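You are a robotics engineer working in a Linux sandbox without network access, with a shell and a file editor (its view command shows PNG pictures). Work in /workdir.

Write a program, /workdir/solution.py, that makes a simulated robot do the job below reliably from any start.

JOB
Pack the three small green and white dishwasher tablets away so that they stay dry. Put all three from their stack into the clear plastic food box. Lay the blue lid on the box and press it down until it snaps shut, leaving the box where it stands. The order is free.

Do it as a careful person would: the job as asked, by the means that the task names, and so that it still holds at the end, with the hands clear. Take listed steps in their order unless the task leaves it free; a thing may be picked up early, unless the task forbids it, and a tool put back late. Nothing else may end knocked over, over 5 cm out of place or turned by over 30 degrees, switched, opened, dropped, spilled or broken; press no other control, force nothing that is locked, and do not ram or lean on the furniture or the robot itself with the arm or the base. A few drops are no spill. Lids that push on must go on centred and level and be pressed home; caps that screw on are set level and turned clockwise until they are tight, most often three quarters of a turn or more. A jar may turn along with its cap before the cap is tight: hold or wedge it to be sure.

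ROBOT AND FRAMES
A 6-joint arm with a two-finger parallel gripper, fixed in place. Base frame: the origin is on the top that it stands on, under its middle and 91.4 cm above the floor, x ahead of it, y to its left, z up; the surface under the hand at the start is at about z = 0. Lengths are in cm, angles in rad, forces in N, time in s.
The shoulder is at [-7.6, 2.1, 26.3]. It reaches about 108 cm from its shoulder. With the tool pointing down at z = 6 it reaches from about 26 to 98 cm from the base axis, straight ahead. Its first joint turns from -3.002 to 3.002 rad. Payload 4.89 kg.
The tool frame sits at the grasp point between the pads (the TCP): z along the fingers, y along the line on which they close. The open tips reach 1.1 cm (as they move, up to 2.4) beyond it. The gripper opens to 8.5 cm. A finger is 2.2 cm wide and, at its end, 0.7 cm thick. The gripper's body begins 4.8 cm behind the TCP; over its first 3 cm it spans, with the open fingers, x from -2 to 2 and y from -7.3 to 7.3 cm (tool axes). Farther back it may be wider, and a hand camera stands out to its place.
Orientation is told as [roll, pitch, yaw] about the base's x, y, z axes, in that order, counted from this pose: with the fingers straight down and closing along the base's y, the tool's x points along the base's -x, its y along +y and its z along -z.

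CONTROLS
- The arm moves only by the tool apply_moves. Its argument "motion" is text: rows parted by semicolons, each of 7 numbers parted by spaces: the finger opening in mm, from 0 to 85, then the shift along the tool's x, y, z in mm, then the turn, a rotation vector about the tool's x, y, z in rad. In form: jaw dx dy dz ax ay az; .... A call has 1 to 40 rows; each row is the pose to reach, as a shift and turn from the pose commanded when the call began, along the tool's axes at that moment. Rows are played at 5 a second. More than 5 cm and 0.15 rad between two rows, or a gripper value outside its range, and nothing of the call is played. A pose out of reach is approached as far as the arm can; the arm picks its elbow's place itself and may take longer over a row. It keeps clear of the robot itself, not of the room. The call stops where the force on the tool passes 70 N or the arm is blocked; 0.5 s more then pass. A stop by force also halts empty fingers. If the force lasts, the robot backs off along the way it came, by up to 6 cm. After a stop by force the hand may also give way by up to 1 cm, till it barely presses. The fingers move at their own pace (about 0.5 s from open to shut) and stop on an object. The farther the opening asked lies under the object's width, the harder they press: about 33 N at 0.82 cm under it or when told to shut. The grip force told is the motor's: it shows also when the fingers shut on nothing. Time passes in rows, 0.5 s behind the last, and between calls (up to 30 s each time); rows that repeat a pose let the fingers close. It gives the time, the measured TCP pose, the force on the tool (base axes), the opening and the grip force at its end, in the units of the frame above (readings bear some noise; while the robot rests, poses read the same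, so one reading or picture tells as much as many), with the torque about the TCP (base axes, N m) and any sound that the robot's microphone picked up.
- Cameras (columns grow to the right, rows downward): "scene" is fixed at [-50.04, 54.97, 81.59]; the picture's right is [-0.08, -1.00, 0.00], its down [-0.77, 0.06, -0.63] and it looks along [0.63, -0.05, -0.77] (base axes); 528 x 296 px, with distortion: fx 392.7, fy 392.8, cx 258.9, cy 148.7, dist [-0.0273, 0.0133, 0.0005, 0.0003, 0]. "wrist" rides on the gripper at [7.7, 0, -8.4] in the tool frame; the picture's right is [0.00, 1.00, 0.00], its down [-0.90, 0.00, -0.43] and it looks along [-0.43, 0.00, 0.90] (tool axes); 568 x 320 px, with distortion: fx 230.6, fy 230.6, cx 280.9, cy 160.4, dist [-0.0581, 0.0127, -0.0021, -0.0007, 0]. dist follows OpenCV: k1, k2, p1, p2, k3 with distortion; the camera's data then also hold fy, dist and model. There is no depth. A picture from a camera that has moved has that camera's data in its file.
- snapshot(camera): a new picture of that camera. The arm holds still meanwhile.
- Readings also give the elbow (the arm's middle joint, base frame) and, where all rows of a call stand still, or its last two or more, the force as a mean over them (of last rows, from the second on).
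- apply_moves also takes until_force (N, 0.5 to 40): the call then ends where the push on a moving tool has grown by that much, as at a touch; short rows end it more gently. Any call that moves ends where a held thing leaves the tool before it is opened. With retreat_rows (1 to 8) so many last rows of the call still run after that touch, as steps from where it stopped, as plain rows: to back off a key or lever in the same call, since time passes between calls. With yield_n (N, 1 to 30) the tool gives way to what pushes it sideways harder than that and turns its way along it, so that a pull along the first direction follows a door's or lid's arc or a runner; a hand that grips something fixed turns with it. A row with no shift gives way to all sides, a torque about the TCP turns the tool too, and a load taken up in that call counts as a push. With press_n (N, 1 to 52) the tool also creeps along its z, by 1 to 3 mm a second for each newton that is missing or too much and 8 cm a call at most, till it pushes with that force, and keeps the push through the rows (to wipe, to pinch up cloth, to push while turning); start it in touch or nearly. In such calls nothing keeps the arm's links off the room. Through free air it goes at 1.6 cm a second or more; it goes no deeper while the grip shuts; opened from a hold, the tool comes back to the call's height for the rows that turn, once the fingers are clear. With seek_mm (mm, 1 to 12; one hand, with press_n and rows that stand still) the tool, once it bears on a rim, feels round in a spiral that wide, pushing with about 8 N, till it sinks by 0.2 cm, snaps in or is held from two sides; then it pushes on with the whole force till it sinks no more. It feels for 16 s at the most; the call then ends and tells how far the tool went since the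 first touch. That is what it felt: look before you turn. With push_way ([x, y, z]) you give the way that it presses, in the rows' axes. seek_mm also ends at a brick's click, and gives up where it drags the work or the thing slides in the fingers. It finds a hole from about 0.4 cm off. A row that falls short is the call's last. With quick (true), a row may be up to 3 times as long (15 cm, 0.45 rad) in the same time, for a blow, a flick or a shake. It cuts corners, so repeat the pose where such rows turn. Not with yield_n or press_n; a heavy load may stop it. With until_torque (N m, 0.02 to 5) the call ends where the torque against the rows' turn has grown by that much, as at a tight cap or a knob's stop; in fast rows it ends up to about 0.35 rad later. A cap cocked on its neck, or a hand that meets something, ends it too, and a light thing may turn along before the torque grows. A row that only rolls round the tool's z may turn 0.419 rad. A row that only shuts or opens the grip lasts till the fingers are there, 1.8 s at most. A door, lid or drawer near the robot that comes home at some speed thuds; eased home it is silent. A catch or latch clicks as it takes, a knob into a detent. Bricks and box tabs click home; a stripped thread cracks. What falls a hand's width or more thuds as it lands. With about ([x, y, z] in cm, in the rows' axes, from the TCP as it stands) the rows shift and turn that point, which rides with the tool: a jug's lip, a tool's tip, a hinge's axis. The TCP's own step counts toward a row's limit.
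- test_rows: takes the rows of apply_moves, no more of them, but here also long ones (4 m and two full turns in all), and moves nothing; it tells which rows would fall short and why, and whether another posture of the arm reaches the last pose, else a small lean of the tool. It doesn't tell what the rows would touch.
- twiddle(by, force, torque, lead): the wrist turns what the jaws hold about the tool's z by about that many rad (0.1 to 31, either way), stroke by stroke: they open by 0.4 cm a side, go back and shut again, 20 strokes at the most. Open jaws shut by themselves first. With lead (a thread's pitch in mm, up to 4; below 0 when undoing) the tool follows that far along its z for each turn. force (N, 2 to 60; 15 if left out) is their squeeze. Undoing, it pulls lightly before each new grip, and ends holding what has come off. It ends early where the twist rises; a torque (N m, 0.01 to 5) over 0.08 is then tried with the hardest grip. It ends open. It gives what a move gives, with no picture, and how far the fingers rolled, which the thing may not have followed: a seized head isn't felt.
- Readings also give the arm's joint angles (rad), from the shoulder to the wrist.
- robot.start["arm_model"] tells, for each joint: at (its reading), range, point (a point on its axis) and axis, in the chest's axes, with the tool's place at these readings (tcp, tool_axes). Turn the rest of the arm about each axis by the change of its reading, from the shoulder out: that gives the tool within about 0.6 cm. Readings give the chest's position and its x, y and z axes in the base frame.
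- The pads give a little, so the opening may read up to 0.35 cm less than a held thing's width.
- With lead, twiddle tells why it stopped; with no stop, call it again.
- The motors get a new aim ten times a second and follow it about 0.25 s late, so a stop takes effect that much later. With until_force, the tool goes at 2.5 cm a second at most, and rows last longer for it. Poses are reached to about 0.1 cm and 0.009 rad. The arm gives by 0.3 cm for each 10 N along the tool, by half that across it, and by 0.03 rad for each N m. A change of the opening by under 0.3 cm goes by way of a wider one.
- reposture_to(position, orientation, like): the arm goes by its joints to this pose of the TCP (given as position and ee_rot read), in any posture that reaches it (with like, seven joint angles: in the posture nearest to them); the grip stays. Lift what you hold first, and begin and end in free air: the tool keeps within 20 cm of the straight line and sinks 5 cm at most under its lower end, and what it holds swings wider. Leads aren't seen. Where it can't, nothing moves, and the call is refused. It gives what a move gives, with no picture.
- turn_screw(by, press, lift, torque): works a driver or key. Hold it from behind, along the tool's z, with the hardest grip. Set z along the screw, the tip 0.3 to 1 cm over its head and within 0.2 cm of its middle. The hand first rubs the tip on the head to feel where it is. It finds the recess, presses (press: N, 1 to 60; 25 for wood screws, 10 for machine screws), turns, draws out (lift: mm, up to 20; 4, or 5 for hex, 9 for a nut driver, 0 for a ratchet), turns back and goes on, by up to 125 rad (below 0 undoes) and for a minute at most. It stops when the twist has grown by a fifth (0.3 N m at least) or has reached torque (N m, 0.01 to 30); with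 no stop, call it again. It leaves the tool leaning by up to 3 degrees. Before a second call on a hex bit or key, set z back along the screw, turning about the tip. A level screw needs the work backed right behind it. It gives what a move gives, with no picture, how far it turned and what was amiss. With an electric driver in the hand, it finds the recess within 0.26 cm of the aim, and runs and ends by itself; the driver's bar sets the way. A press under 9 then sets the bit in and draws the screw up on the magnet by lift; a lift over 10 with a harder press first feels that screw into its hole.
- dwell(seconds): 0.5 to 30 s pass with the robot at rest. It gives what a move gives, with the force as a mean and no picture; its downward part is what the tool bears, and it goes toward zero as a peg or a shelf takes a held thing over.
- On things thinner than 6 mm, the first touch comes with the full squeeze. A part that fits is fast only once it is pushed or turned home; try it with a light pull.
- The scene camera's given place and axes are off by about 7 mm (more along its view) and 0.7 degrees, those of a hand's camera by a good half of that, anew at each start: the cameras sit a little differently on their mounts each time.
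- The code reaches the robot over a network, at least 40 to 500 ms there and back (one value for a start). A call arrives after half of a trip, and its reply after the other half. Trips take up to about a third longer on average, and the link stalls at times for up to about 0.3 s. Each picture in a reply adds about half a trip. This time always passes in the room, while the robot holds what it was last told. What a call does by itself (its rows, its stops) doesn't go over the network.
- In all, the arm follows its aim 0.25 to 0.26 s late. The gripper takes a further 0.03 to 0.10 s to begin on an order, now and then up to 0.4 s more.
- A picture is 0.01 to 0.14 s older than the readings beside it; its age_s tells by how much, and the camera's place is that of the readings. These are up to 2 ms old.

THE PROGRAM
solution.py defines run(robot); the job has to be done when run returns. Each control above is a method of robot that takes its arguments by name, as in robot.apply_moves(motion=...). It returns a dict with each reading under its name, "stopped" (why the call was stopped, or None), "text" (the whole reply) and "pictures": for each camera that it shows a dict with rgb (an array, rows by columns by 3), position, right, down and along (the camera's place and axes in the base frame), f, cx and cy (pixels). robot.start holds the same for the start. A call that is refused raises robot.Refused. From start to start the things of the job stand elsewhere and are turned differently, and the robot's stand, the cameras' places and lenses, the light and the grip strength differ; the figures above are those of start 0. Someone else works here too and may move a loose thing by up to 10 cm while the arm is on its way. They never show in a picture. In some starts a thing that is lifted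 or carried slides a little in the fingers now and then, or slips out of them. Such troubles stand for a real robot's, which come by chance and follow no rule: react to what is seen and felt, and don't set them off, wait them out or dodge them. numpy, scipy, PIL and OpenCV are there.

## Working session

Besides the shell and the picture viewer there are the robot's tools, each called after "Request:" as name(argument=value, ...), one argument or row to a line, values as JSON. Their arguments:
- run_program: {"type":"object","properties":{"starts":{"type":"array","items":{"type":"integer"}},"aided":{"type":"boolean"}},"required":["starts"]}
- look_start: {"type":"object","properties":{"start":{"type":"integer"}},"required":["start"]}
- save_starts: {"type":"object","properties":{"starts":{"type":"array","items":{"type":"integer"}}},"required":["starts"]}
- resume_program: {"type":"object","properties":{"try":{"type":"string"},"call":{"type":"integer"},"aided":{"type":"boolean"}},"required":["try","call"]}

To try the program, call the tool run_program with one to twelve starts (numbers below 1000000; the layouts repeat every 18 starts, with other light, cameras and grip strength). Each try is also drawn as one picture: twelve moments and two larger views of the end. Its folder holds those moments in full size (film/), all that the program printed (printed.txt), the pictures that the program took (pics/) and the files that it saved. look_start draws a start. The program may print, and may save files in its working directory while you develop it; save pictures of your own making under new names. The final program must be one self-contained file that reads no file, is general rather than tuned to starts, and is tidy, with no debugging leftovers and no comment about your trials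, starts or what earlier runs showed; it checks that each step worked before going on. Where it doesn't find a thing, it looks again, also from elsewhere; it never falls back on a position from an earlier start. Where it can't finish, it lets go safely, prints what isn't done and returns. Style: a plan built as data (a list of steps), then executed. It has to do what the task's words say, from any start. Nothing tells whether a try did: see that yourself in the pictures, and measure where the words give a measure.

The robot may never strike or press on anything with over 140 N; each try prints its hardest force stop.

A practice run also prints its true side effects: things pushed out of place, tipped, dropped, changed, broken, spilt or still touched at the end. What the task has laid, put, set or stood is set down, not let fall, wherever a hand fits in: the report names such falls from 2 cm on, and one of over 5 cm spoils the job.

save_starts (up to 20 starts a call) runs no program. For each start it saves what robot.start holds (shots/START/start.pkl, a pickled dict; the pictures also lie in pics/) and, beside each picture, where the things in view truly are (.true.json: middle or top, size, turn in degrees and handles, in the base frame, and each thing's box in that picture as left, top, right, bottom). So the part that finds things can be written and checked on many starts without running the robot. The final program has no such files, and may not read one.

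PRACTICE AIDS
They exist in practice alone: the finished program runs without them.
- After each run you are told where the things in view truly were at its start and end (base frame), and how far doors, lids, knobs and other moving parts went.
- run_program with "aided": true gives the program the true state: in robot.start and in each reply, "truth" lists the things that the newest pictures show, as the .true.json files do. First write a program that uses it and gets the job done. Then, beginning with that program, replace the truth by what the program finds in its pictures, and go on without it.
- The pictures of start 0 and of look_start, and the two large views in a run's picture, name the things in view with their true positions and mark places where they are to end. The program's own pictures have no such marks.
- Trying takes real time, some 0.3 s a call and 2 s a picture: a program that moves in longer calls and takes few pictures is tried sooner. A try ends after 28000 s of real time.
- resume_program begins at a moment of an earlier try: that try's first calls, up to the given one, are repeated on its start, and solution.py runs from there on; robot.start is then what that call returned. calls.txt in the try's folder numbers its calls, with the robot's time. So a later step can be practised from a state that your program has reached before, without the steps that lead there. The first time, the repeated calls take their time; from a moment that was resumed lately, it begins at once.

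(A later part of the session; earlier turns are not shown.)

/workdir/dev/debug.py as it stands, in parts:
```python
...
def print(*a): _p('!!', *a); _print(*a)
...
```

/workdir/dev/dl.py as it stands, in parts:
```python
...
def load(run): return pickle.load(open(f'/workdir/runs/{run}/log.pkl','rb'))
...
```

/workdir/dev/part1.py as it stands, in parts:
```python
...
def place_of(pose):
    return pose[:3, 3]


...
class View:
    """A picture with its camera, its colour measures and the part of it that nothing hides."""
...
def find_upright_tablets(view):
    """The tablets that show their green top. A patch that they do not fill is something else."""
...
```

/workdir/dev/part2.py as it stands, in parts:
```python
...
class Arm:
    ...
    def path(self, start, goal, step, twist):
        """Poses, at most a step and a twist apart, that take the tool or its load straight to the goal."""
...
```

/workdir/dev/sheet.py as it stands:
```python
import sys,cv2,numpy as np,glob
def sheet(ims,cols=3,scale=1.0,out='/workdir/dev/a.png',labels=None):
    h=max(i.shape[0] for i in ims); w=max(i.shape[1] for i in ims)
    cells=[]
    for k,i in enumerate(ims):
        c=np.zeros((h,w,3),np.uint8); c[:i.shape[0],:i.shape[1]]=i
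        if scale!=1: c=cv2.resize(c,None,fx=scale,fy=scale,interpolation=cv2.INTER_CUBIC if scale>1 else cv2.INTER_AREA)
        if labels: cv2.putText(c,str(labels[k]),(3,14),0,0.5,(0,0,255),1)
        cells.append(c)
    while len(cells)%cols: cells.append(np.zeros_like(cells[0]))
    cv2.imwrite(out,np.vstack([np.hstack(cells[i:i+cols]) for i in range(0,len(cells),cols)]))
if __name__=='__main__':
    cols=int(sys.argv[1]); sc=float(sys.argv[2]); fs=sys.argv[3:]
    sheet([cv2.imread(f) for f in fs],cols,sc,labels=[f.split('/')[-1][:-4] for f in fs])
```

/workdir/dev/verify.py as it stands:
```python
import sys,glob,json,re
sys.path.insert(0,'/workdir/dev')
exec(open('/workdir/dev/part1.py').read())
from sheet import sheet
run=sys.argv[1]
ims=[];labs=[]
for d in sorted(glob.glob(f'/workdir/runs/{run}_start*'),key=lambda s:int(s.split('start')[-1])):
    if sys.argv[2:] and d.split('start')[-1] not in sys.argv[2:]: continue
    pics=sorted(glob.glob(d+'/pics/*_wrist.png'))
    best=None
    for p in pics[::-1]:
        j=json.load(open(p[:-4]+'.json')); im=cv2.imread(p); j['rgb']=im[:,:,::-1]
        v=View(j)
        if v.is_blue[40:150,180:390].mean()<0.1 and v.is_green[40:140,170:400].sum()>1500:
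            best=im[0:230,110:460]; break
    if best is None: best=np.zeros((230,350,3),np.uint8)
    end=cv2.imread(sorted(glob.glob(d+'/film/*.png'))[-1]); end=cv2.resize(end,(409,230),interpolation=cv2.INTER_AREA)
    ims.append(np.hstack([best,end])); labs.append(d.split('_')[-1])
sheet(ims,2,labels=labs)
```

```bash
cd /workdir && for d in 031_start22 034_start12122 034_start1001 033_start27; do echo == $d; grep -A8 "follow<hook_lid_on" runs/$d/trace.txt | tail -14 | cut -c1-330 | sed 's/dish [^|]*| //g'; grep "press_lid" runs/$d/trace.txt | tail -3 | cut -c1-260; done; cat dev/x6.py; ls -d runs/03[2]*; cat runs/032*/printed.txt | head -30
```

```text
== 031_start22
92 t163 move<follow<hook_lid_on 15 rows 1.2 [9.87, 58.79, 9.8] [-0.136, -0.073, -0.51] [0.0, 0.0, -0.1] 5.0 33.1  
93 t165 move<follow<hook_lid_on 5 rows 3 [10.41, 58.52, 9.87] [-0.136, -0.073, -0.51] [-0.4, 1.0, -0.2] 5.0 32.9  
94 t167 move<follow<hook_lid_on 11 rows 1.2 [10.87, 57.99, 7.83] [-0.131, 0.043, -0.53] [-0.1, 0.7, 0.1] 5.0 32.8  
95 t169 move<follow<hook_lid_on 5 rows 3 [10.56, 57.53, 7.77] [-0.131, 0.044, -0.532] [-0.6, 0.8, -0.4] 5.0 32.4  
96 t172 move<follow<hook_lid_on 12 rows 1.2 [10.21, 57.13, 7.2] [-0.004, 0.045, -0.52] [0.6, 0.5, -0.1] 5.0 32.6  
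97 t175 move<follow<hook_lid_on 14 rows 1.2 [10.17, 57.16, 6.78] [-0.004, 0.048, -0.52] [0.2, 0.3, 0.7] 5.0 32.8 stopped in row 11: the force on the tool changed by as much  
98 PIC 22 wrist food [2.3, 61.6, 3.0] -30.0 t0 | lid [2.3, 61.7, 6.1] -30.0 t0
     measure_held_lid ([-9.068, 0.051, -1.053, -0.068, 0.0, 3.14], '(2.29 61.73 6.16 y-29.9 t0.3)')
99 t178 release<let_go<hook_lid_on 6 rows  [10.15, 57.09, 6.76] [-0.004, 0.046, -0.52] [0.7, 0.2, -0.9] 5.5 0.2  
100 t179 move<let_go<hook_lid_on 6 rows  [10.68, 56.72, 12.61] [-0.004, 0.046, -0.52] [0.0, 0.2, -0.2] 5.5 0.0  
101 t183 move<travel<locate 14 rows  [3.01, 63.18, 16.16] [-0.004, -0.004, 1.043] [0.1, 0.1, -0.4] 5.5 0.1  
102 PIC 23 wrist food [2.2, 61.6, 3.0] -30.0 t0 | lid [2.2, 61.6, 6.1] -30.0 t0
     see_lid (2.32 61.61 6.14 y-29.9 t0.0)
103 t185 set_opening<press_lid<carry_out 3 rows  [3.02, 63.18, 16.17] [-0.002, -0.004, 1.043] [0.7, -0.3, 0.2] 0.0 26.0  
104 t187 move<press_lid<carry_out 5 rows  [2.28, 61.54, 10.27] [-0.002, -0.004, 1.043] [0.1, -0.1, -1.2] 0.0 26.1  
105 t193 move<press_lid<carry_out 39 rows 20 [2.27, 61.72, 8.9] [-0.002, -0.004, 1.043] [0.1, 0.6, 2.9] 0.0 24.5 stopped in row 29: the force on the tool changed by as much  [('heard', 'snap')]
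106 t194 move<press_lid<carry_out 3 rows  [2.45, 61.47, 10.33] [-0.005, 0.005, 1.052] [0.2, 0.0, 0.2] 0.0 25.8  
== 034_start12122
90 t188 move<follow<hook_lid_on 15 rows 1.2 [8.6, 45.04, 9.92] [-0.129, -0.12, -1.513] [-0.6, 0.0, -0.4] 4.98 33.2  
91 t190 move<follow<hook_lid_on 5 rows 3 [8.65, 44.48, 9.87] [-0.129, -0.12, -1.513] [0.0, -0.5, -0.3] 4.98 33.2  
92 t193 move<follow<hook_lid_on 11 rows 1.2 [8.4, 44.06, 7.88] [-0.136, 0.0, -1.534] [-0.7, -0.5, -0.8] 4.98 32.9  
93 t195 move<follow<hook_lid_on 5 rows 3 [7.69, 43.97, 7.8] [-0.136, 0.0, -1.536] [-0.3, 0.1, -0.3] 4.98 32.4  
94 t198 move<follow<hook_lid_on 12 rows 1.2 [7.26, 43.88, 7.16] [-0.002, -0.005, -1.537] [0.2, -0.3, -0.4] 4.98 32.9  
95 t201 move<follow<hook_lid_on 14 rows 1.2 [7.33, 44.01, 6.76] [-0.002, -0.003, -1.537] [-0.2, -0.5, 0.6] 4.98 33.0 stopped in row 9: the force on the tool changed by as much a 
96 PIC 21 wrist food [7.0, 53.0, 3.0] -88.0 t0 | lid [7.0, 53.0, 6.1] -88.0 t0
     measure_held_lid ([-9.008, 0.088, -0.564, -0.002, -0.0, 3.14], '(7.11 53.01 6.17 y-88.1 t0.3)')
97 t204 release<let_go<hook_lid_on 6 rows  [7.33, 44.01, 6.75] [-0.002, -0.002, -1.538] [-0.8, -0.5, 0.1] 5.46 0.1  
98 t206 move<let_go<hook_lid_on 6 rows  [7.39, 43.74, 12.52] [-0.002, -0.002, -1.538] [-0.5, -0.3, -0.3] 5.46 0.2  
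99 t210 move<travel<locate 14 rows  [8.83, 53.09, 16.19] [0.003, 0.002, 0.033] [0.5, 0.8, 0.6] 5.46 0.1  
100 PIC 22 wrist food [7.0, 53.0, 3.0] -88.0 t0 | lid [7.0, 53.0, 6.1] -88.0 t0
     see_lid (7.13 53.02 6.12 y-88.0 t0.0)
101 t212 set_opening<press_lid<carry_out 3 rows  [8.83, 53.08, 16.19] [0.003, 0.002, 0.033] [-0.1, 1.1, 0.7] 0.0 27.8  
102 t214 move<press_lid<carry_out 5 rows  [7.14, 52.88, 10.41] [0.003, 0.002, 0.033] [1.0, -0.1, 0.0] 0.0 28.4  
103 t221 move<press_lid<carry_out 39 rows 20 [7.14, 53.0, 8.92] [0.003, 0.002, 0.033] [0.0, 0.2, 2.5] 0.0 24.7 stopped in row 29: the force on the tool changed by as much  [('heard', 'snap')]
104 t222 move<press_lid<carry_out 3 rows  [7.08, 53.01, 10.31] [-0.002, 0.0, 0.04] [-0.7, -0.2, 1.0] 0.0 28.0  
== 034_start1001
92 t173 move<follow<hook_lid_on 15 rows 1.2 [6.98, 69.04, 9.75] [-0.126, -0.112, 0.518] [0.1, -0.9, -0.8] 4.99 19.5  
93 t175 move<follow<hook_lid_on 5 rows 3 [7.53, 69.38, 9.7] [-0.129, -0.115, 0.52] [-1.1, 0.3, 0.7] 4.99 20.1  
94 t178 move<follow<hook_lid_on 11 rows 1.2 [8.08, 69.37, 7.72] [-0.131, 0.0, 0.503] [0.8, -0.1, 0.5] 4.99 19.6 stopped in row 11: the force on the tool changed by as much  
95 t179 move<follow<hook_lid_on 5 rows 3 [8.43, 68.82, 7.65] [-0.129, 0.002, 0.503] [0.2, 0.9, -1.1] 4.99 20.1  
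96 t182 move<follow<hook_lid_on 12 rows 1.2 [8.54, 68.38, 7.06] [0.0, 0.002, 0.501] [0.1, -0.6, -0.3] 4.99 19.5  
97 t185 move<follow<hook_lid_on 14 rows 1.2 [8.67, 68.42, 6.72] [0.0, 0.004, 0.501] [-0.9, -0.7, 0.8] 4.99 19.7 stopped in row 8: the force on the tool changed by as much a 
98 PIC 23 wrist food [0.7, 64.1, 3.0] -151.0 t0 | lid [0.7, 64.1, 6.1] 29.0 t0
     measure_held_lid ([-9.163, -0.02, -0.597, -0.012, 0.0, 3.14], '(0.64 64.00 6.16 y28.6 t0.2)')
99 t188 release<let_go<hook_lid_on 6 rows  [8.67, 68.41, 6.71] [0.0, 0.004, 0.501] [-0.1, 0.0, -0.1] 5.49 0.1  
100 t189 move<let_go<hook_lid_on 6 rows  [8.92, 68.53, 12.37] [0.002, 0.004, 0.501] [0.3, 0.6, 0.4] 5.49 0.1  
101 t193 move<travel<locate 14 rows  [-0.22, 65.45, 16.08] [0.002, 0.0, 2.074] [0.5, 0.1, -0.3] 5.49 0.0  
102 PIC 24 wrist food [0.7, 64.1, 3.0] -151.0 t0 | lid [0.7, 64.1, 6.1] 29.0 t0
     see_lid (0.69 64.00 6.12 y28.7 t0.0)
103 t195 set_opening<press_lid<carry_out 3 rows  [-0.23, 65.46, 16.09] [0.0, -0.002, 2.074] [-0.8, 1.2, -0.8] 0.0 16.6  
104 t197 move<press_lid<carry_out 5 rows  [0.59, 64.08, 10.28] [0.0, 0.0, 2.074] [-0.5, 0.4, -0.2] 0.0 16.5  
105 t203 move<press_lid<carry_out 39 rows 20 [0.51, 63.95, 8.8] [0.0, -0.002, 2.074] [0.3, -0.1, 1.3] 0.0 11.1 stopped in row 30: the force on the tool changed by as much  [('heard', 'snap')]
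106 t204 move<press_lid<carry_out 3 rows  [0.72, 64.02, 10.33] [0.0, -0.002, 2.074] [0.4, -0.4, -0.3] 0.0 16.2  
== 033_start27
117 t209 move<follow<hook_lid_on 15 rows 1.2 [2.99, 72.26, 9.77] [-0.131, -0.112, 1.347] [0.4, 0.8, -0.5] 5.01 28.1  
118 t210 move<follow<hook_lid_on 5 rows 3 [3.18, 73.01, 9.79] [-0.133, -0.112, 1.347] [-0.4, -1.6, 0.4] 5.01 28.1  
119 t213 move<follow<hook_lid_on 11 rows 1.2 [3.65, 73.51, 7.68] [-0.134, 0.0, 1.34] [0.1, 0.6, 0.5] 5.01 28.4  
120 t215 move<follow<hook_lid_on 5 rows 3 [4.23, 73.31, 7.64] [-0.134, 0.0, 1.338] [0.4, 0.3, -0.2] 5.01 28.5  
121 t218 move<follow<hook_lid_on 12 rows 1.2 [4.71, 73.23, 7.18] [-0.002, 0.005, 1.337] [-0.6, -0.6, -0.8] 5.01 28.3  
122 t220 move<follow<hook_lid_on 14 rows 1.2 [4.73, 73.14, 6.76] [-0.002, 0.007, 1.337] [-0.3, 0.4, 1.0] 5.01 28.7 stopped in row 9: the force on the tool changed by as much a 
123 PIC 27 wrist food [2.6, 64.4, 3.0] 77.0 t0 | lid [2.6, 64.4, 6.1] 76.0 t0
     measure_held_lid ([-9.069, -0.018, -0.706, -0.007, -0.0, 3.137], '(2.65 64.31 6.12 y76.3 t0.2)')
124 t222 release<let_go<hook_lid_on 6 rows  [4.67, 73.13, 6.75] [-0.002, 0.003, 1.337] [0.6, 0.5, 0.5] 5.55 0.0  [('heard', 'snap')]
125 t224 move<let_go<hook_lid_on 6 rows  [4.67, 73.72, 12.5] [-0.002, 0.003, 1.337] [0.4, -0.7, 0.9] 5.55 0.0  
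126 t228 move<travel<locate 14 rows  [0.93, 64.75, 16.15] [-0.005, 0.002, 2.902] [0.7, -0.1, -0.8] 5.55 0.1  
127 PIC 28 wrist food [2.6, 64.4, 3.0] 77.0 t0 | lid [2.6, 64.4, 6.1] 76.0 t0
     see_lid (2.65 64.35 6.07 y76.3 t0.0)
128 t230 set_opening<press_lid<carry_out 3 rows  [0.94, 64.75, 16.14] [-0.005, 0.002, 2.902] [0.3, 0.0, -0.6] 0.01 22.4  
129 t231 move<press_lid<carry_out 4 rows  [2.59, 64.31, 10.3] [-0.005, 0.0, 2.902] [0.2, 0.2, -0.1] 0.01 22.3  
130 t238 move<press_lid<carry_out 39 rows 20 [2.5, 64.41, 8.9] [-0.005, 0.0, 2.902] [0.0, 0.6, 2.9] 0.01 20.0 stopped in row 30: the force on the tool changed by as much  
131 t239 move<press_lid<carry_out 3 rows  [2.71, 64.38, 10.28] [0.002, 0.002, 2.903] [-0.6, -0.2, -0.6] 0.01 22.6  


def _exp(robot):
    job = Job(robot); arm = job.arm
    arm.opening = 0.0
    frame = shift(2.55, 64.15, 6.1) @ turn(z=np.radians(76))
    def show(tag):
        r = robot.snapshot(camera='wrist'); print(tag, arm.reading.get('heard'), [(t['name'], t['centre'], t.get('foot_top_z')) for t in r['truth'] if t['name'] in ('lid', 'food box') and 'centre' in t])
    for along, force in ((0, 35), (5, 30), (-5, 30)):
        tips = levelled(frame, BOX_HEIGHT + LID_PANEL) @ shift(x=along)
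        touch = min((side @ DOWN @ shift(z=-tip_reach(0)) for side in both_ways(tips @ turn(z=np.pi / 2))), key=arm.awkwardness)
        arm.move(shift(z=1.5) @ touch, step=2)
        arm.move(shift(z=-2.2) @ touch, step=0.095, until_force=force)
        h = arm.reading.get('heard'), arm.reading['stopped'], arm.reading['position']
        arm.move(shift(z=3.5) @ touch, step=1)
        show(str(h))
    arm.rise(14); arm.set_opening(2.6)
    grip = min((f @ g.pose for f in both_ways(frame) for g in BY_RIM), key=arm.awkwardness)
    arm.move(at_height(grip, 14)); arm.move(shift(z=0.3) @ grip, step=0.4, until_force=3); arm.settle(); arm.move(grip); arm.settle()
    arm.play([arm.aim] * 4, [0.0] * 4)
    for k in range(2):
        arm.move(shift(z=0.7) @ arm.aim, step=0.2); show('lift %.2f' % arm.width)
    arm.move(shift(z=-1.4) @ arm.aim, step=0.2)
    arm.set_opening(2.6); arm.rise(15)
_run = _exp
runs/032_start9
(None, "stopped in row 32: the force on the tool changed by as much as was asked; the commanded pose now lies on the row's line, as far along as the tool got", [2.53, 64.13, 8.91]) None [('food box', [2.5, 64.3, 3.0], [0.0, 6.1]), ('lid', [2.5, 64.3, 6.1], [5.2, 6.9])]
(None, "stopped in row 30: the force on the tool changed by as much as was asked; the commanded pose now lies on the row's line, as far along as the tool got", [3.8, 69.03, 8.9]) None [('food box', [2.5, 64.4, 3.0], [0.0, 6.1]), ('lid', [2.5, 64.3, 6.1], [5.2, 6.9])]
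(None, "stopped in row 30: the force on the tool changed by as much as was asked; the commanded pose now lies on the row's line, as far along as the tool got", [1.28, 59.3, 8.89]) None [('food box', [2.5, 64.5, 3.0], [0.0, 6.1]), ('lid', [2.5, 64.4, 6.1], [5.2, 6.9])]
lift 1.22 None [('food box', [2.5, 64.4, 3.8], [0.7, 6.9]), ('lid', [2.6, 64.3, 6.8], [5.9, 7.7])]
lift 1.22 None [('food box', [2.5, 64.4, 4.5], [1.4, 7.6]), ('lid', [2.5, 64.4, 7.5], [6.6, 8.4])]
```

```bash
cd /workdir && cat > dev/where.py <<'E'
import sys,glob,json
exec(open('/workdir/dev/part1.py').read())
for d in sys.argv[1:]:
    print('==',d)
    for p in sorted(glob.glob(f'/workdir/runs/{d}/pics/*_wrist.png')):
        j=json.load(open(p[:-4]+'.json')); j['rgb']=cv2.imread(p)[:,:,::-1]
        v=View(j); ts=[t for t in find_upright_tablets(v) if abs(t.foot-0.0)<0.3 or t.foot>1.2]
        if ts: print(p[-13:-10], 'cam z %.0f'%j['position'][2], [np.round(place_of(t.pose),1).tolist() for t in ts])
E
python3 dev/where.py 037_start44 037_start46 038_start53 | cut -c1-130
```

```text
== 037_start44
003 cam z 36 [[4.0, 39.5, 3.6]]
017 cam z 36 [[3.7, 39.7, 3.0]]
021 cam z 36 [[4.0, 39.5, 3.6]]
024 cam z 21 [[4.1, 40.0, 3.9]]
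028 cam z 19 [[4.1, 40.1, 3.7]]
036 cam z 20 [[4.1, 39.8, 2.1]]
044 cam z 21 [[7.6, 48.4, 1.1], [4.1, 40.0, 2.4]]
048 cam z 19 [[4.1, 40.0, 2.1]]
057 cam z 20 [[7.6, 48.4, 0.9], [4.0, 40.0, 0.7]]
065 cam z 21 [[7.6, 48.5, 1.1], [7.2, 56.5, 1.1], [4.1, 40.0, 0.8]]
069 cam z 19 [[7.3, 56.6, 0.9], [4.1, 39.9, 0.8]]
081 cam z 30 [[7.1, 56.7, 1.1]]
083 cam z 21 [[7.1, 56.6, 1.1], [7.4, 48.6, 1.0]]
087 cam z 21 [[7.2, 56.7, 1.0], [7.6, 48.6, 0.9]]
089 cam z 30 [[-1.0, 45.6, 0.8], [7.1, 56.7, 1.1]]
091 cam z 19 [[-1.1, 45.5, 0.6], [7.1, 56.6, 1.1]]
100 cam z 20 [[7.0, 56.7, 0.9], [7.3, 48.5, 0.7]]
107 cam z 21 [[7.4, 47.8, 0.9]]
109 cam z 21 [[7.0, 57.4, 1.0], [7.4, 47.8, 0.9]]
== 037_start46
003 cam z 36 [[3.7, 44.6, 4.0]]
017 cam z 37 [[3.9, 44.6, 3.8]]
019 cam z 21 [[4.2, 45.2, 4.5]]
023 cam z 19 [[3.9, 44.5, 4.5]]
032 cam z 20 [[3.6, 44.8, 2.7]]
045 cam z 19 [[3.9, 44.6, 2.8]]
080 cam z 30 [[1.4, 65.8, 2.1]]
== 038_start53
000 cam z 45 [[30.9, 25.1, 3.7]]
003 cam z 36 [[30.8, 25.3, 3.8]]
016 cam z 36 [[31.5, 25.3, 4.0]]
022 cam z 36 [[31.9, 25.6, 4.3]]
025 cam z 19 [[31.0, 25.1, 4.2]]
027 cam z 19 [[31.0, 25.1, 4.2]]
054 cam z 19 [[31.0, 25.1, 2.6]]
076 cam z 19 [[31.0, 25.1, 1.0]]
087 cam z 31 [[35.0, 19.6, 1.1]]
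093 cam z 19 [[34.8, 19.6, 1.1]]
095 cam z 19 [[35.0, 18.9, 1.0]]
116 cam z 23 [[42.1, 46.3, 1.0]]
```

```bash
cd /workdir && python3 - <<'E'
import sys,glob,cv2,json,numpy as np
sys.path.insert(0,'dev')
from sheet import sheet
ims=[];labs=[]
for d in ['037_start37','038_start48','037_start42','038_start58761']:
    pics=sorted(glob.glob(f'runs/{d}/pics/*_wrist.png'))
    held=[]
    for k,p in enumerate(pics):
        im=cv2.imread(p).astype(float); b,g,r=cv2.split(im)
        if k>15: held.append((p,((b>1.25*r+6)&(b>1.12*g)).mean()))
    first=[i for i,(p,s) in enumerate(held) if s>0.045][0]
    for p,s in held[first:first+6]: ims.append(cv2.imread(p)); labs.append(d[4:]+' '+p[-13:-10])
sheet(ims,6,0.45,labels=labs)
E
```

```text
(no output)
```

View /workdir/dev/a.png

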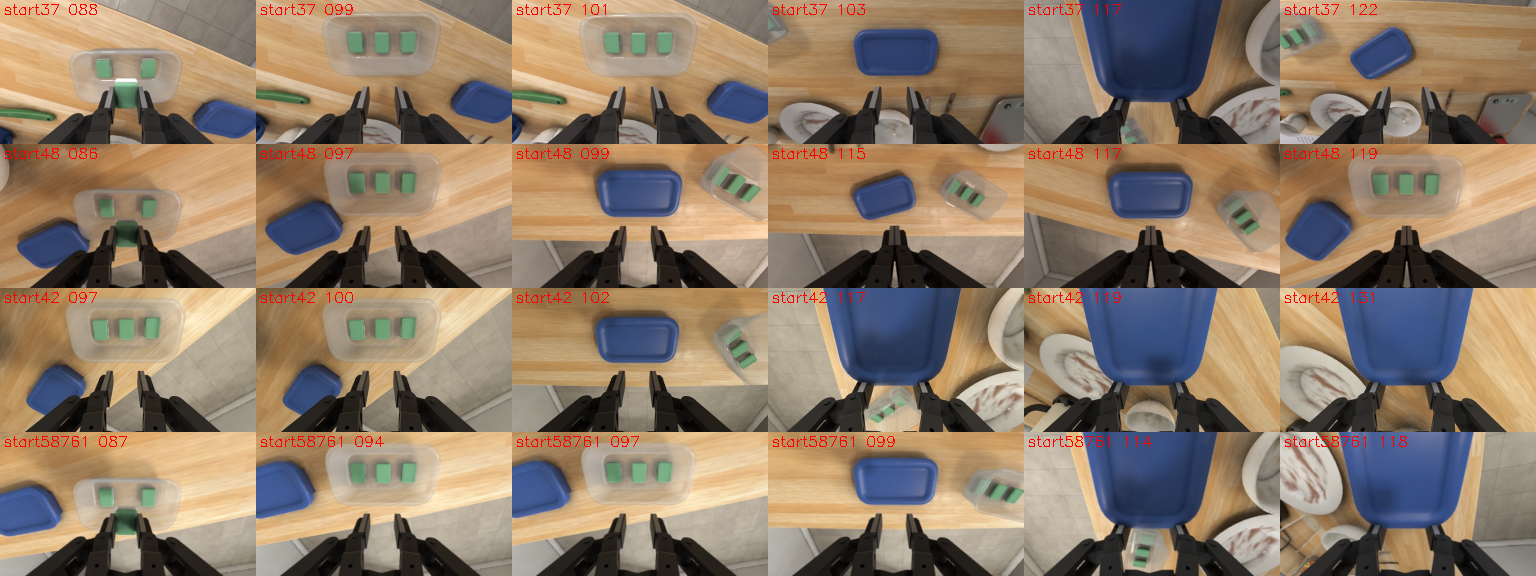

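Request:
run_program(
  starts=[100008,200017,300026,400035,500044,600053,700062,800071,900080,123456,234567,345679],
)

```text
start 100008: the program ran to its end; ended at 257 s after 122 calls; force stops 0; side effects: none; picture: runs/039_start100008/film.png
truly, at the start (base frame, cm): dishwasher tablet middle [4.0, 40.0, 4.0], turned -90.0 degrees; food box top [1.1, 57.0, 0.4], turned -61.0 degrees; dishwasher tablet middle [4.0, 40.0, 2.4], turned -90.0 degrees; dishwasher tablet middle [4.0, 40.0, 0.8], turned -90.0 degrees; food box middle [1.1, 57.0, 3.0], turned -61.0 degrees; dish brush middle [19.5, 27.0, 2.0], turned -87.0 degrees
truly, at the end (base frame, cm): food box middle [1.1, 56.4, 3.0], turned -61.0 degrees; lid middle [1.1, 56.4, 5.9], turned -61.0 degrees; dinner plate middle [29.5, 58.5, 1.3], turned -90.0 degrees; cereal bowl middle [25.0, 81.0, 3.4], turned -90.0 degrees; dishwasher program dial middle [-7.2, 64.8, -13.7], turned to 0.0 degrees (shut 0.0, open 240.0); teacup middle [31.5, 38.5, 3.1], turned 160.0 degrees; dish brush middle [19.5, 27.0, 2.0], turned -87.0 degrees
truly, parts that move: dishwasher program dial turns from 0 (shut) to 240 (open) degrees: 0 at the start, 0 to 0 on the way, 0 at the end; kitchen scale tare button slides from 0 (shut) to 2 (open) mm: -0 at the start, -0 to -0 on the way, -0 at the end; end drawer slides from 0 (shut) to 420 (open) mm: 0 at the start, 0 to 0 on the way, 0 at the end; kettle switch turns from 0 (shut) to 14 (open) degrees: 0 at the start, 0 to 0 on the way, 0 at the end; top drawer slides from 0 (shut) to 420 (open) mm: 0 at the start, 0 to 0 on the way, 0 at the end
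While trying to put tablet 3 of 3 into the box: the fingers closed to 1.4 cm, not on the tablet.
The tablets are packed and the lid is shut.

start 200017: the program ran to its end; ended at 228 s after 124 calls; force stops 0; side effects: none; picture: runs/039_start200017/film.png
truly, at the start (base frame, cm): dishwasher tablet middle [4.0, 45.0, 4.0], turned -90.0 degrees; food box top [-1.4, 57.7, 0.4], turned -70.0 degrees; dishwasher tablet middle [4.0, 45.0, 2.4], turned -90.0 degrees; dishwasher tablet middle [4.0, 45.0, 0.8], turned -90.0 degrees; food box middle [-1.4, 57.7, 3.0], turned -70.0 degrees
truly, at the end (base frame, cm): dishwasher tablet middle [0.2, 52.5, 1.2], turned -162.0 degrees; dishwasher tablet middle [-3.0, 61.3, 1.2], turned -160.0 degrees; dishwasher tablet middle [-1.3, 57.0, 1.2], turned -161.0 degrees; food box middle [-1.5, 57.0, 3.0], turned -71.0 degrees; lid middle [-1.5, 57.0, 5.9], turned -71.0 degrees; dinner plate middle [29.5, 63.5, 1.3], turned -90.0 degrees; teacup middle [31.5, 43.5, 3.1], turned 160.0 degrees; dish brush middle [19.5, 32.0, 2.0], turned -87.0 degrees; cereal bowl middle [25.0, 86.0, 3.4], turned -90.0 degrees
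truly, parts that move: dishwasher program dial turns from 0 (shut) to 240 (open) degrees: 0 at the start, 0 to 0 on the way, 0 at the end; dishwasher power button slides from 0 (shut) to 2 (open) mm: -0 at the start, -0 to -0 on the way, -0 at the end; kitchen scale tare button slides from 0 (shut) to 2 (open) mm: -0 at the start, -0 to -0 on the way, -0 at the end; end drawer slides from 0 (shut) to 420 (open) mm: 0 at the start, 0 to 0 on the way, 0 at the end; dial turns from 0 (shut) to 355 (open) degrees: 0 at the start, 0 to 0 on the way, 0 at the end; kettle switch turns from 0 (shut) to 14 (open) degrees: 0 at the start, 0 to 0 on the way, 0 at the end
While trying to lay the lid on the box: the lid is no longer in the fingers.
The tablets are packed and the lid is shut.

start 300026: the program ran to its end; ended at 235 s after 110 calls; force stops 0; side effects: none; picture: runs/039_start300026/film.png
truly, at the start (base frame, cm): dishwasher tablet middle [31.1, 32.5, 4.0], turned -135.0 degrees; food box top [44.0, 54.3, 0.4], turned 151.0 degrees; dishwasher tablet middle [31.1, 32.5, 2.4], turned -135.0 degrees; dishwasher tablet middle [31.1, 32.5, 0.8], turned -135.0 degrees; food box middle [44.0, 54.3, 3.0], turned 151.0 degrees
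truly, at the end (base frame, cm): dishwasher tablet middle [40.1, 56.2, 1.2], turned -120.0 degrees; food box middle [44.3, 53.8, 3.0], turned 151.0 degrees; lid middle [44.3, 53.8, 5.9], turned -29.0 degrees; cereal bowl middle [74.9, 46.7, 3.4], turned -135.0 degrees; dishwasher program dial middle [40.7, 58.0, -13.7], turned to 0.0 degrees (shut 0.0, open 240.0); dishwasher power button middle [45.5, 61.6, -14.3], slid to -0.0 (shut 0.0, open 0.2); dinner plate middle [62.2, 27.6, 1.3], turned -135.0 degrees
truly, parts that move: dishwasher program dial turns from 0 (shut) to 240 (open) degrees: 0 at the start, 0 to 0 on the way, 0 at the end; dishwasher power button slides from 0 (shut) to 2 (open) mm: -0 at the start, -0 to -0 on the way, -0 at the end; kitchen scale tare button slides from 0 (shut) to 2 (open) mm: -0 at the start, -0 to -0 on the way, -0 at the end; end drawer slides from 0 (shut) to 420 (open) mm: 0 at the start, 0 to 0 on the way, 0 at the end; kettle switch turns from 0 (shut) to 14 (open) degrees: 0 at the start, 0 to 0 on the way, 0 at the end
The tablets are packed and the lid is shut.

start 400035: the program ran to its end; ended at 194 s after 110 calls; force stops 0; side effects: none; picture: runs/039_start400035/film.png
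truly, at the start (base frame, cm): dishwasher tablet middle [4.0, 40.0, 4.0], turned -90.0 degrees; food box top [2.0, 62.0, 0.4], turned -11.0 degrees; dishwasher tablet middle [4.0, 40.0, 2.4], turned -90.0 degrees; dishwasher tablet middle [4.0, 40.0, 0.8], turned -90.0 degrees; food box middle [2.0, 62.0, 3.0], turned -11.0 degrees
truly, at the end (base frame, cm): food box middle [2.2, 61.6, 3.0], turned -10.0 degrees; lid middle [2.2, 61.6, 5.9], turned -10.0 degrees; cereal bowl middle [25.0, 81.0, 3.4], turned -90.0 degrees; dinner plate middle [29.5, 58.5, 1.3], turned -90.0 degrees; teacup middle [31.5, 38.5, 3.1], turned 160.0 degrees
truly, parts that move: dishwasher program dial turns from 0 (shut) to 240 (open) degrees: 0 at the start, 0 to 0 on the way, 0 at the end; kitchen scale tare button slides from 0 (shut) to 2 (open) mm: -0 at the start, -0 to -0 on the way, -0 at the end; end drawer slides from 0 (shut) to 420 (open) mm: 0 at the start, 0 to 0 on the way, 0 at the end; top drawer slides from 0 (shut) to 420 (open) mm: 0 at the start, 0 to 0 on the way, 0 at the end
The tablets are packed and the lid is shut.

start 500044: the program ran to its end; ended at 226 s after 105 calls; force stops 0; side effects: none; picture: runs/039_start500044/film.png
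truly, at the start (base frame, cm): dishwasher tablet middle [4.0, 40.0, 4.0], turned -90.0 degrees; food box top [2.3, 62.2, 0.4], turned -30.0 degrees; dishwasher tablet middle [4.0, 40.0, 2.4], turned -90.0 degrees; dishwasher tablet middle [4.0, 40.0, 0.8], turned -90.0 degrees; food box middle [2.3, 62.2, 3.0], turned -30.0 degrees
truly, at the end (base frame, cm): food box middle [2.6, 61.6, 3.0], turned -30.0 degrees; lid middle [2.6, 61.6, 5.9], turned -30.0 degrees; cereal bowl middle [25.0, 81.0, 3.4], turned -90.0 degrees; dinner plate middle [29.5, 58.5, 1.3], turned -90.0 degrees; teacup middle [31.5, 38.5, 3.1], turned 160.0 degrees; tumbler middle [41.0, 75.0, 4.6], turned -90.0 degrees
truly, parts that move: dishwasher program dial turns from 0 (shut) to 240 (open) degrees: 0 at the start, 0 to 0 on the way, 0 at the end; kitchen scale tare button slides from 0 (shut) to 2 (open) mm: -0 at the start, -0 to -0 on the way, -0 at the end; kettle switch turns from 0 (shut) to 14 (open) degrees: 0 at the start, 0 to 0 on the way, 0 at the end
The tablets are packed and the lid is shut.

start 600053: the program ran to its end; ended at 250 s after 112 calls; force stops 0; side effects: none; picture: runs/039_start600053/film.png
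truly, at the start (base frame, cm): dishwasher tablet middle [4.0, 40.0, 4.0], turned -90.0 degrees; food box top [-0.5, 59.8, 0.4], turned -111.0 degrees; dishwasher tablet middle [4.0, 40.0, 2.4], turned -90.0 degrees; dishwasher tablet middle [4.0, 40.0, 0.8], turned -90.0 degrees; food box middle [-0.5, 59.8, 3.0], turned -111.0 degrees
truly, at the end (base frame, cm): food box middle [0.0, 59.9, 3.0], turned -110.0 degrees; lid middle [0.0, 59.9, 5.9], turned 70.0 degrees; dishwasher program dial middle [-7.2, 64.8, -13.7], turned to 0.0 degrees (shut 0.0, open 240.0); dinner plate middle [29.5, 58.5, 1.3], turned -90.0 degrees; cereal bowl middle [25.0, 81.0, 3.4], turned -90.0 degrees
truly, parts that move: dishwasher program dial turns from 0 (shut) to 240 (open) degrees: 0 at the start, 0 to 0 on the way, 0 at the end; kitchen scale tare button slides from 0 (shut) to 2 (open) mm: -0 at the start, -0 to -0 on the way, -0 at the end; kettle switch turns from 0 (shut) to 14 (open) degrees: 0 at the start, 0 to 0 on the way, 0 at the end; top drawer slides from 0 (shut) to 420 (open) mm: 0 at the start, 0 to 0 on the way, 0 at the end
The tablets are packed and the lid is shut.

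start 700062: the program ran to its end; ended at 208 s after 107 calls; force stops 0; side effects: none; picture: runs/039_start700062/film.png
truly, at the start (base frame, cm): dishwasher tablet middle [4.0, 45.0, 4.0], turned -90.0 degrees; food box top [2.1, 63.9, 0.4], turned -136.0 degrees; dishwasher tablet middle [4.0, 45.0, 2.4], turned -90.0 degrees; dishwasher tablet middle [4.0, 45.0, 0.8], turned -90.0 degrees; food box middle [2.1, 63.9, 3.0], turned -136.0 degrees; teacup middle [31.5, 43.5, 3.1], turned 160.0 degrees; kettle lid middle [55.1, 68.4, 21.5], turned to -0.0 degrees (shut 0.0, open 82.0); mug middle [32.5, 30.0, 4.8], turned 110.0 degrees; kettle switch middle [45.4, 63.2, 3.8], turned to 0.0 degrees (shut 0.0, open 14.0); dinner plate middle [29.5, 63.5, 1.3], turned -90.0 degrees; dish brush middle [19.5, 32.0, 2.0], turned -87.0 degrees; kettle middle [55.0, 65.6, 11.4], turned -90.0 degrees; sheet of paper middle [55.0, 33.8, 0.0], its own corners [[42.8, 21.0, 0.1], [64.3, 18.8, 0.1], [67.2, 46.5, 0.0], [45.7, 48.8, 0.0]], 100% lying open; kettle base middle [55.0, 68.8, 1.2], turned -90.0 degrees; sponge middle [31.5, 15.0, 1.6]; tumbler middle [41.0, 80.0, 4.6], turned -90.0 degrees
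truly, at the end (base frame, cm): dishwasher tablet middle [-0.6, 60.6, 1.2], turned -45.0 degrees; food box middle [2.8, 63.9, 3.0], turned -136.0 degrees; lid middle [2.8, 63.9, 5.9], turned 44.0 degrees; dinner plate middle [29.5, 63.5, 1.3], turned -90.0 degrees; cereal bowl middle [25.0, 86.0, 3.4], turned -90.0 degrees; dishwasher program dial middle [-7.2, 69.8, -13.7], turned to 0.0 degrees (shut 0.0, open 240.0); teacup middle [31.5, 43.5, 3.1], turned 160.0 degrees
truly, parts that move: kettle lid turns from 0 (shut) to 82 (open) degrees: -0 at the start, -0 to -0 on the way, -0 at the end; kettle switch turns from 0 (shut) to 14 (open) degrees: 0 at the start, 0 to 0 on the way, 0 at the end; dishwasher program dial turns from 0 (shut) to 240 (open) degrees: 0 at the start, 0 to 0 on the way, 0 at the end; kitchen scale tare button slides from 0 (shut) to 2 (open) mm: -0 at the start, -0 to -0 on the way, -0 at the end; end drawer slides from 0 (shut) to 420 (open) mm: 0 at the start, 0 to 0 on the way, 0 at the end; dial turns from 0 (shut) to 355 (open) degrees: 0 at the start, 0 to 0 on the way, 0 at the end
The tablets are packed and the lid is shut.

start 800071: the program ran to its end; ended at 222 s after 112 calls; force stops 0; side effects: none; picture: runs/039_start800071/film.png
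truly, at the start (base frame, cm): dishwasher tablet middle [4.0, 40.0, 4.0], turned -90.0 degrees; food box top [-1.5, 52.4, 0.4], turned -157.0 degrees; dishwasher tablet middle [4.0, 40.0, 2.4], turned -90.0 degrees; dishwasher tablet middle [4.0, 40.0, 0.8], turned -90.0 degrees; food box middle [-1.5, 52.4, 3.0], turned -157.0 degrees
truly, at the end (base frame, cm): food box middle [-0.7, 52.4, 3.0], turned -157.0 degrees; lid middle [-0.7, 52.4, 5.9], turned 23.0 degrees; dinner plate middle [29.5, 58.5, 1.3], turned -90.0 degrees; dish brush middle [19.5, 27.0, 2.0], turned -87.0 degrees; cereal bowl middle [25.0, 81.0, 3.4], turned -90.0 degrees
truly, parts that move: dishwasher program dial turns from 0 (shut) to 240 (open) degrees: 0 at the start, 0 to 0 on the way, 0 at the end; kitchen scale tare button slides from 0 (shut) to 2 (open) mm: -0 at the start, -0 to -0 on the way, -0 at the end; kettle switch turns from 0 (shut) to 14 (open) degrees: 0 at the start, 0 to 0 on the way, 0 at the end
The tablets are packed and the lid is shut.

start 900080: the program ran to its end; ended at 235 s after 109 calls; force stops 0; side effects: none; picture: runs/039_start900080/film.png
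truly, at the start (base frame, cm): dishwasher tablet middle [4.0, 40.0, 4.0], turned -90.0 degrees; food box top [7.2, 53.0, 0.4], turned -88.0 degrees; dishwasher tablet middle [4.0, 40.0, 2.4], turned -90.0 degrees; dishwasher tablet middle [4.0, 40.0, 0.8], turned -90.0 degrees; food box middle [7.2, 53.0, 3.0], turned -88.0 degrees
truly, at the end (base frame, cm): food box middle [6.9, 53.1, 3.0], turned -88.0 degrees; lid middle [6.9, 53.1, 5.9], turned -88.0 degrees; dinner plate middle [29.5, 58.5, 1.3], turned -90.0 degrees; teacup middle [31.5, 38.5, 3.1], turned 160.0 degrees; dish brush middle [19.5, 27.0, 2.0], turned -87.0 degrees; cereal bowl middle [25.0, 81.0, 3.4], turned -90.0 degrees; mug middle [32.5, 25.0, 4.8], turned 110.0 degrees
truly, parts that move: dishwasher program dial turns from 0 (shut) to 240 (open) degrees: 0 at the start, 0 to 0 on the way, 0 at the end; kitchen scale tare button slides from 0 (shut) to 2 (open) mm: -0 at the start, -0 to -0 on the way, -0 at the end; end drawer slides from 0 (shut) to 420 (open) mm: 0 at the start, 0 to 0 on the way, 0 at the end; kettle switch turns from 0 (shut) to 14 (open) degrees: 0 at the start, 0 to 0 on the way, 0 at the end
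The tablets are packed and the lid is shut.

start 123456: the program ran to its end; ended at 257 s after 133 calls; force stops 0; side effects: none; picture: runs/039_start123456/film.png
truly, at the start (base frame, cm): dishwasher tablet middle [4.0, 40.0, 4.0], turned -90.0 degrees; food box top [6.1, 62.2, 0.4], turned -113.0 degrees; dishwasher tablet middle [4.0, 40.0, 2.4], turned -90.0 degrees; dishwasher tablet middle [4.0, 40.0, 0.8], turned -90.0 degrees; food box middle [6.1, 62.2, 3.0], turned -113.0 degrees
truly, at the end (base frame, cm): food box middle [6.6, 62.2, 3.0], turned -113.0 degrees; lid middle [6.6, 62.2, 5.9], turned 67.0 degrees; dinner plate middle [29.5, 58.5, 1.3], turned -90.0 degrees; cereal bowl middle [25.0, 81.0, 3.4], turned -90.0 degrees; teacup middle [31.5, 38.5, 3.1], turned 160.0 degrees; teaspoon middle [24.0, 93.0, 0.7], turned 7.0 degrees
truly, parts that move: dishwasher program dial turns from 0 (shut) to 240 (open) degrees: 0 at the start, 0 to 0 on the way, 0 at the end; kitchen scale tare button slides from 0 (shut) to 2 (open) mm: -0 at the start, -0 to -0 on the way, -0 at the end; end drawer slides from 0 (shut) to 420 (open) mm: 0 at the start, 0 to 0 on the way, 0 at the end
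The tablets are packed and the lid is shut.

start 234567: the program ran to its end; ended at 236 s after 128 calls; force stops 0; side effects: none; picture: runs/039_start234567/film.png
truly, at the start (base frame, cm): dishwasher tablet middle [4.0, 45.0, 4.0], turned -90.0 degrees; dishwasher tablet middle [4.0, 45.0, 2.4], turned -90.0 degrees; dishwasher tablet middle [4.0, 45.0, 0.8], turned -90.0 degrees; food box middle [2.0, 64.0, 3.0], turned 76.0 degrees
truly, at the end (base frame, cm): food box middle [2.5, 64.2, 3.0], turned 77.0 degrees; lid middle [2.5, 64.2, 5.9], turned 77.0 degrees; dinner plate middle [29.5, 63.5, 1.3], turned -90.0 degrees; cereal bowl middle [25.0, 86.0, 3.4], turned -90.0 degrees; dish brush middle [19.5, 32.0, 2.0], turned -87.0 degrees
truly, parts that move: dishwasher program dial turns from 0 (shut) to 240 (open) degrees: 0 at the start, 0 to 0 on the way, 0 at the end; kitchen scale tare button slides from 0 (shut) to 2 (open) mm: -0 at the start, -0 to -0 on the way, -0 at the end; end drawer slides from 0 (shut) to 420 (open) mm: 0 at the start, 0 to 0 on the way, 0 at the end; kettle switch turns from 0 (shut) to 14 (open) degrees: 0 at the start, 0 to 0 on the way, 0 at the end; dial turns from 0 (shut) to 355 (open) degrees: 0 at the start, 0 to 0 on the way, 0 at the end
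While trying to lay the lid on the box: the lid is no longer in the fingers.
The tablets are packed and the lid is shut.

start 345679: the program ran to its end; ended at 211 s after 111 calls; force stops 0; side effects: none; picture: runs/039_start345679/film.png
truly, at the start (base frame, cm): dishwasher tablet middle [4.0, 40.0, 4.0], turned -90.0 degrees; food box top [-1.5, 52.4, 0.4], turned -157.0 degrees; dishwasher tablet middle [4.0, 40.0, 2.4], turned -90.0 degrees; dishwasher tablet middle [4.0, 40.0, 0.8], turned -90.0 degrees; food box middle [-1.5, 52.4, 3.0], turned -157.0 degrees; kettle lid middle [55.1, 63.4, 21.5], turned to -0.0 degrees (shut 0.0, open 82.0); dinner plate middle [29.5, 58.5, 1.3], turned -90.0 degrees; kettle switch middle [45.4, 58.2, 3.8], turned to 0.0 degrees (shut 0.0, open 14.0); teacup middle [31.5, 38.5, 3.1], turned 160.0 degrees; kettle middle [55.0, 60.6, 11.4], turned -90.0 degrees; tumbler middle [41.0, 75.0, 4.6], turned -90.0 degrees; cereal bowl middle [25.0, 81.0, 3.4], turned -90.0 degrees; kettle base middle [55.0, 63.8, 1.2], turned -90.0 degrees; mug middle [32.5, 25.0, 4.8], turned 110.0 degrees; dish brush middle [19.5, 27.0, 2.0], turned -87.0 degrees; measuring jug middle [42.5, 91.0, 7.3], turned 80.0 degrees
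truly, at the end (base frame, cm): food box middle [-1.0, 52.3, 3.0], turned -157.0 degrees; lid middle [-1.0, 52.3, 5.9], turned 23.0 degrees; dinner plate middle [29.5, 58.5, 1.3], turned -90.0 degrees; dish brush middle [19.5, 27.0, 2.0], turned -87.0 degrees; teacup middle [31.5, 38.5, 3.1], turned 160.0 degrees; dishwasher program dial middle [-7.2, 64.8, -13.7], turned to 0.0 degrees (shut 0.0, open 240.0)
truly, parts that move: kettle lid turns from 0 (shut) to 82 (open) degrees: -0 at the start, -0 to -0 on the way, -0 at the end; kettle switch turns from 0 (shut) to 14 (open) degrees: 0 at the start, 0 to 0 on the way, 0 at the end; dishwasher program dial turns from 0 (shut) to 240 (open) degrees: 0 at the start, 0 to 0 on the way, 0 at the end; kitchen scale tare button slides from 0 (shut) to 2 (open) mm: -0 at the start, -0 to -0 on the way, -0 at the end; end drawer slides from 0 (shut) to 420 (open) mm: 0 at the start, 0 to 0 on the way, 0 at the end; dial turns from 0 (shut) to 355 (open) degrees: 0 at the start, 0 to 0 on the way, 0 at the end; top drawer slides from 0 (shut) to 420 (open) mm: 0 at the start, 0 to 0 on the way, 0 at the end
The tablets are packed and the lid is shut.
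```

```bash
cd /workdir && python3 dev/verify.py 039; cmp solution.py dev/final_037.py && cmp solution.py runs/039_start345679/solution.py && echo same; cat runs/03[789]_start*/printed.txt | sort | uniq -c; grep -l "While" runs/03[789]_start*/printed.txt | wc -l; python3 dev/where.py 039_start100008 | cut -c1-120; python3 - <<'E'
import sys,glob,cv2
sys.path.insert(0,'/workdir/dev')
from sheet import sheet
ps=[p for p in sorted(glob.glob('/workdir/runs/037_start46/pics/*_wrist.png')) if 62<int(p[-13:-10])<96]
sheet([cv2.imread(p) for p in ps],4,0.5,out='/workdir/dev/b.png',labels=[p[-13:-10] for p in ps])
E
```

```text
same
     36 The tablets are packed and the lid is shut.
      2 While trying to lay the lid on the box: the lid did not come down over the box's rim.
      4 While trying to lay the lid on the box: the lid is no longer in the fingers.
      1 While trying to put tablet 1 of 3 into the box: the tablet is no longer in the fingers.
      1 While trying to put tablet 2 of 3 into the box: the tablet is no longer in the fingers.
      4 While trying to put tablet 3 of 3 into the box: the fingers closed to 1.4 cm, not on the tablet.
11
== 039_start100008
000 cam z 40 [[4.0, 39.8, 3.6]]
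003 cam z 37 [[3.9, 39.5, 3.6]]
017 cam z 36 [[4.0, 39.6, 3.4]]
021 cam z 36 [[3.9, 39.6, 3.7]]
027 cam z 36 [[4.1, 39.3, 3.3]]
030 cam z 19 [[4.0, 39.7, 4.0]]
032 cam z 19 [[4.0, 39.7, 4.0]]
040 cam z 20 [[3.9, 39.8, 2.3]]
052 cam z 19 [[4.0, 39.7, 2.5]]
060 cam z 20 [[3.0, 52.9, 1.1]]
074 cam z 19 [[4.0, 39.7, 0.9]]
085 cam z 30 [[6.1, 35.2, 1.0]]
091 cam z 19 [[6.3, 35.1, 0.7]]
093 cam z 19 [[6.4, 35.4, 0.9]]
101 cam z 20 [[-0.8, 60.2, 1.0]]
```

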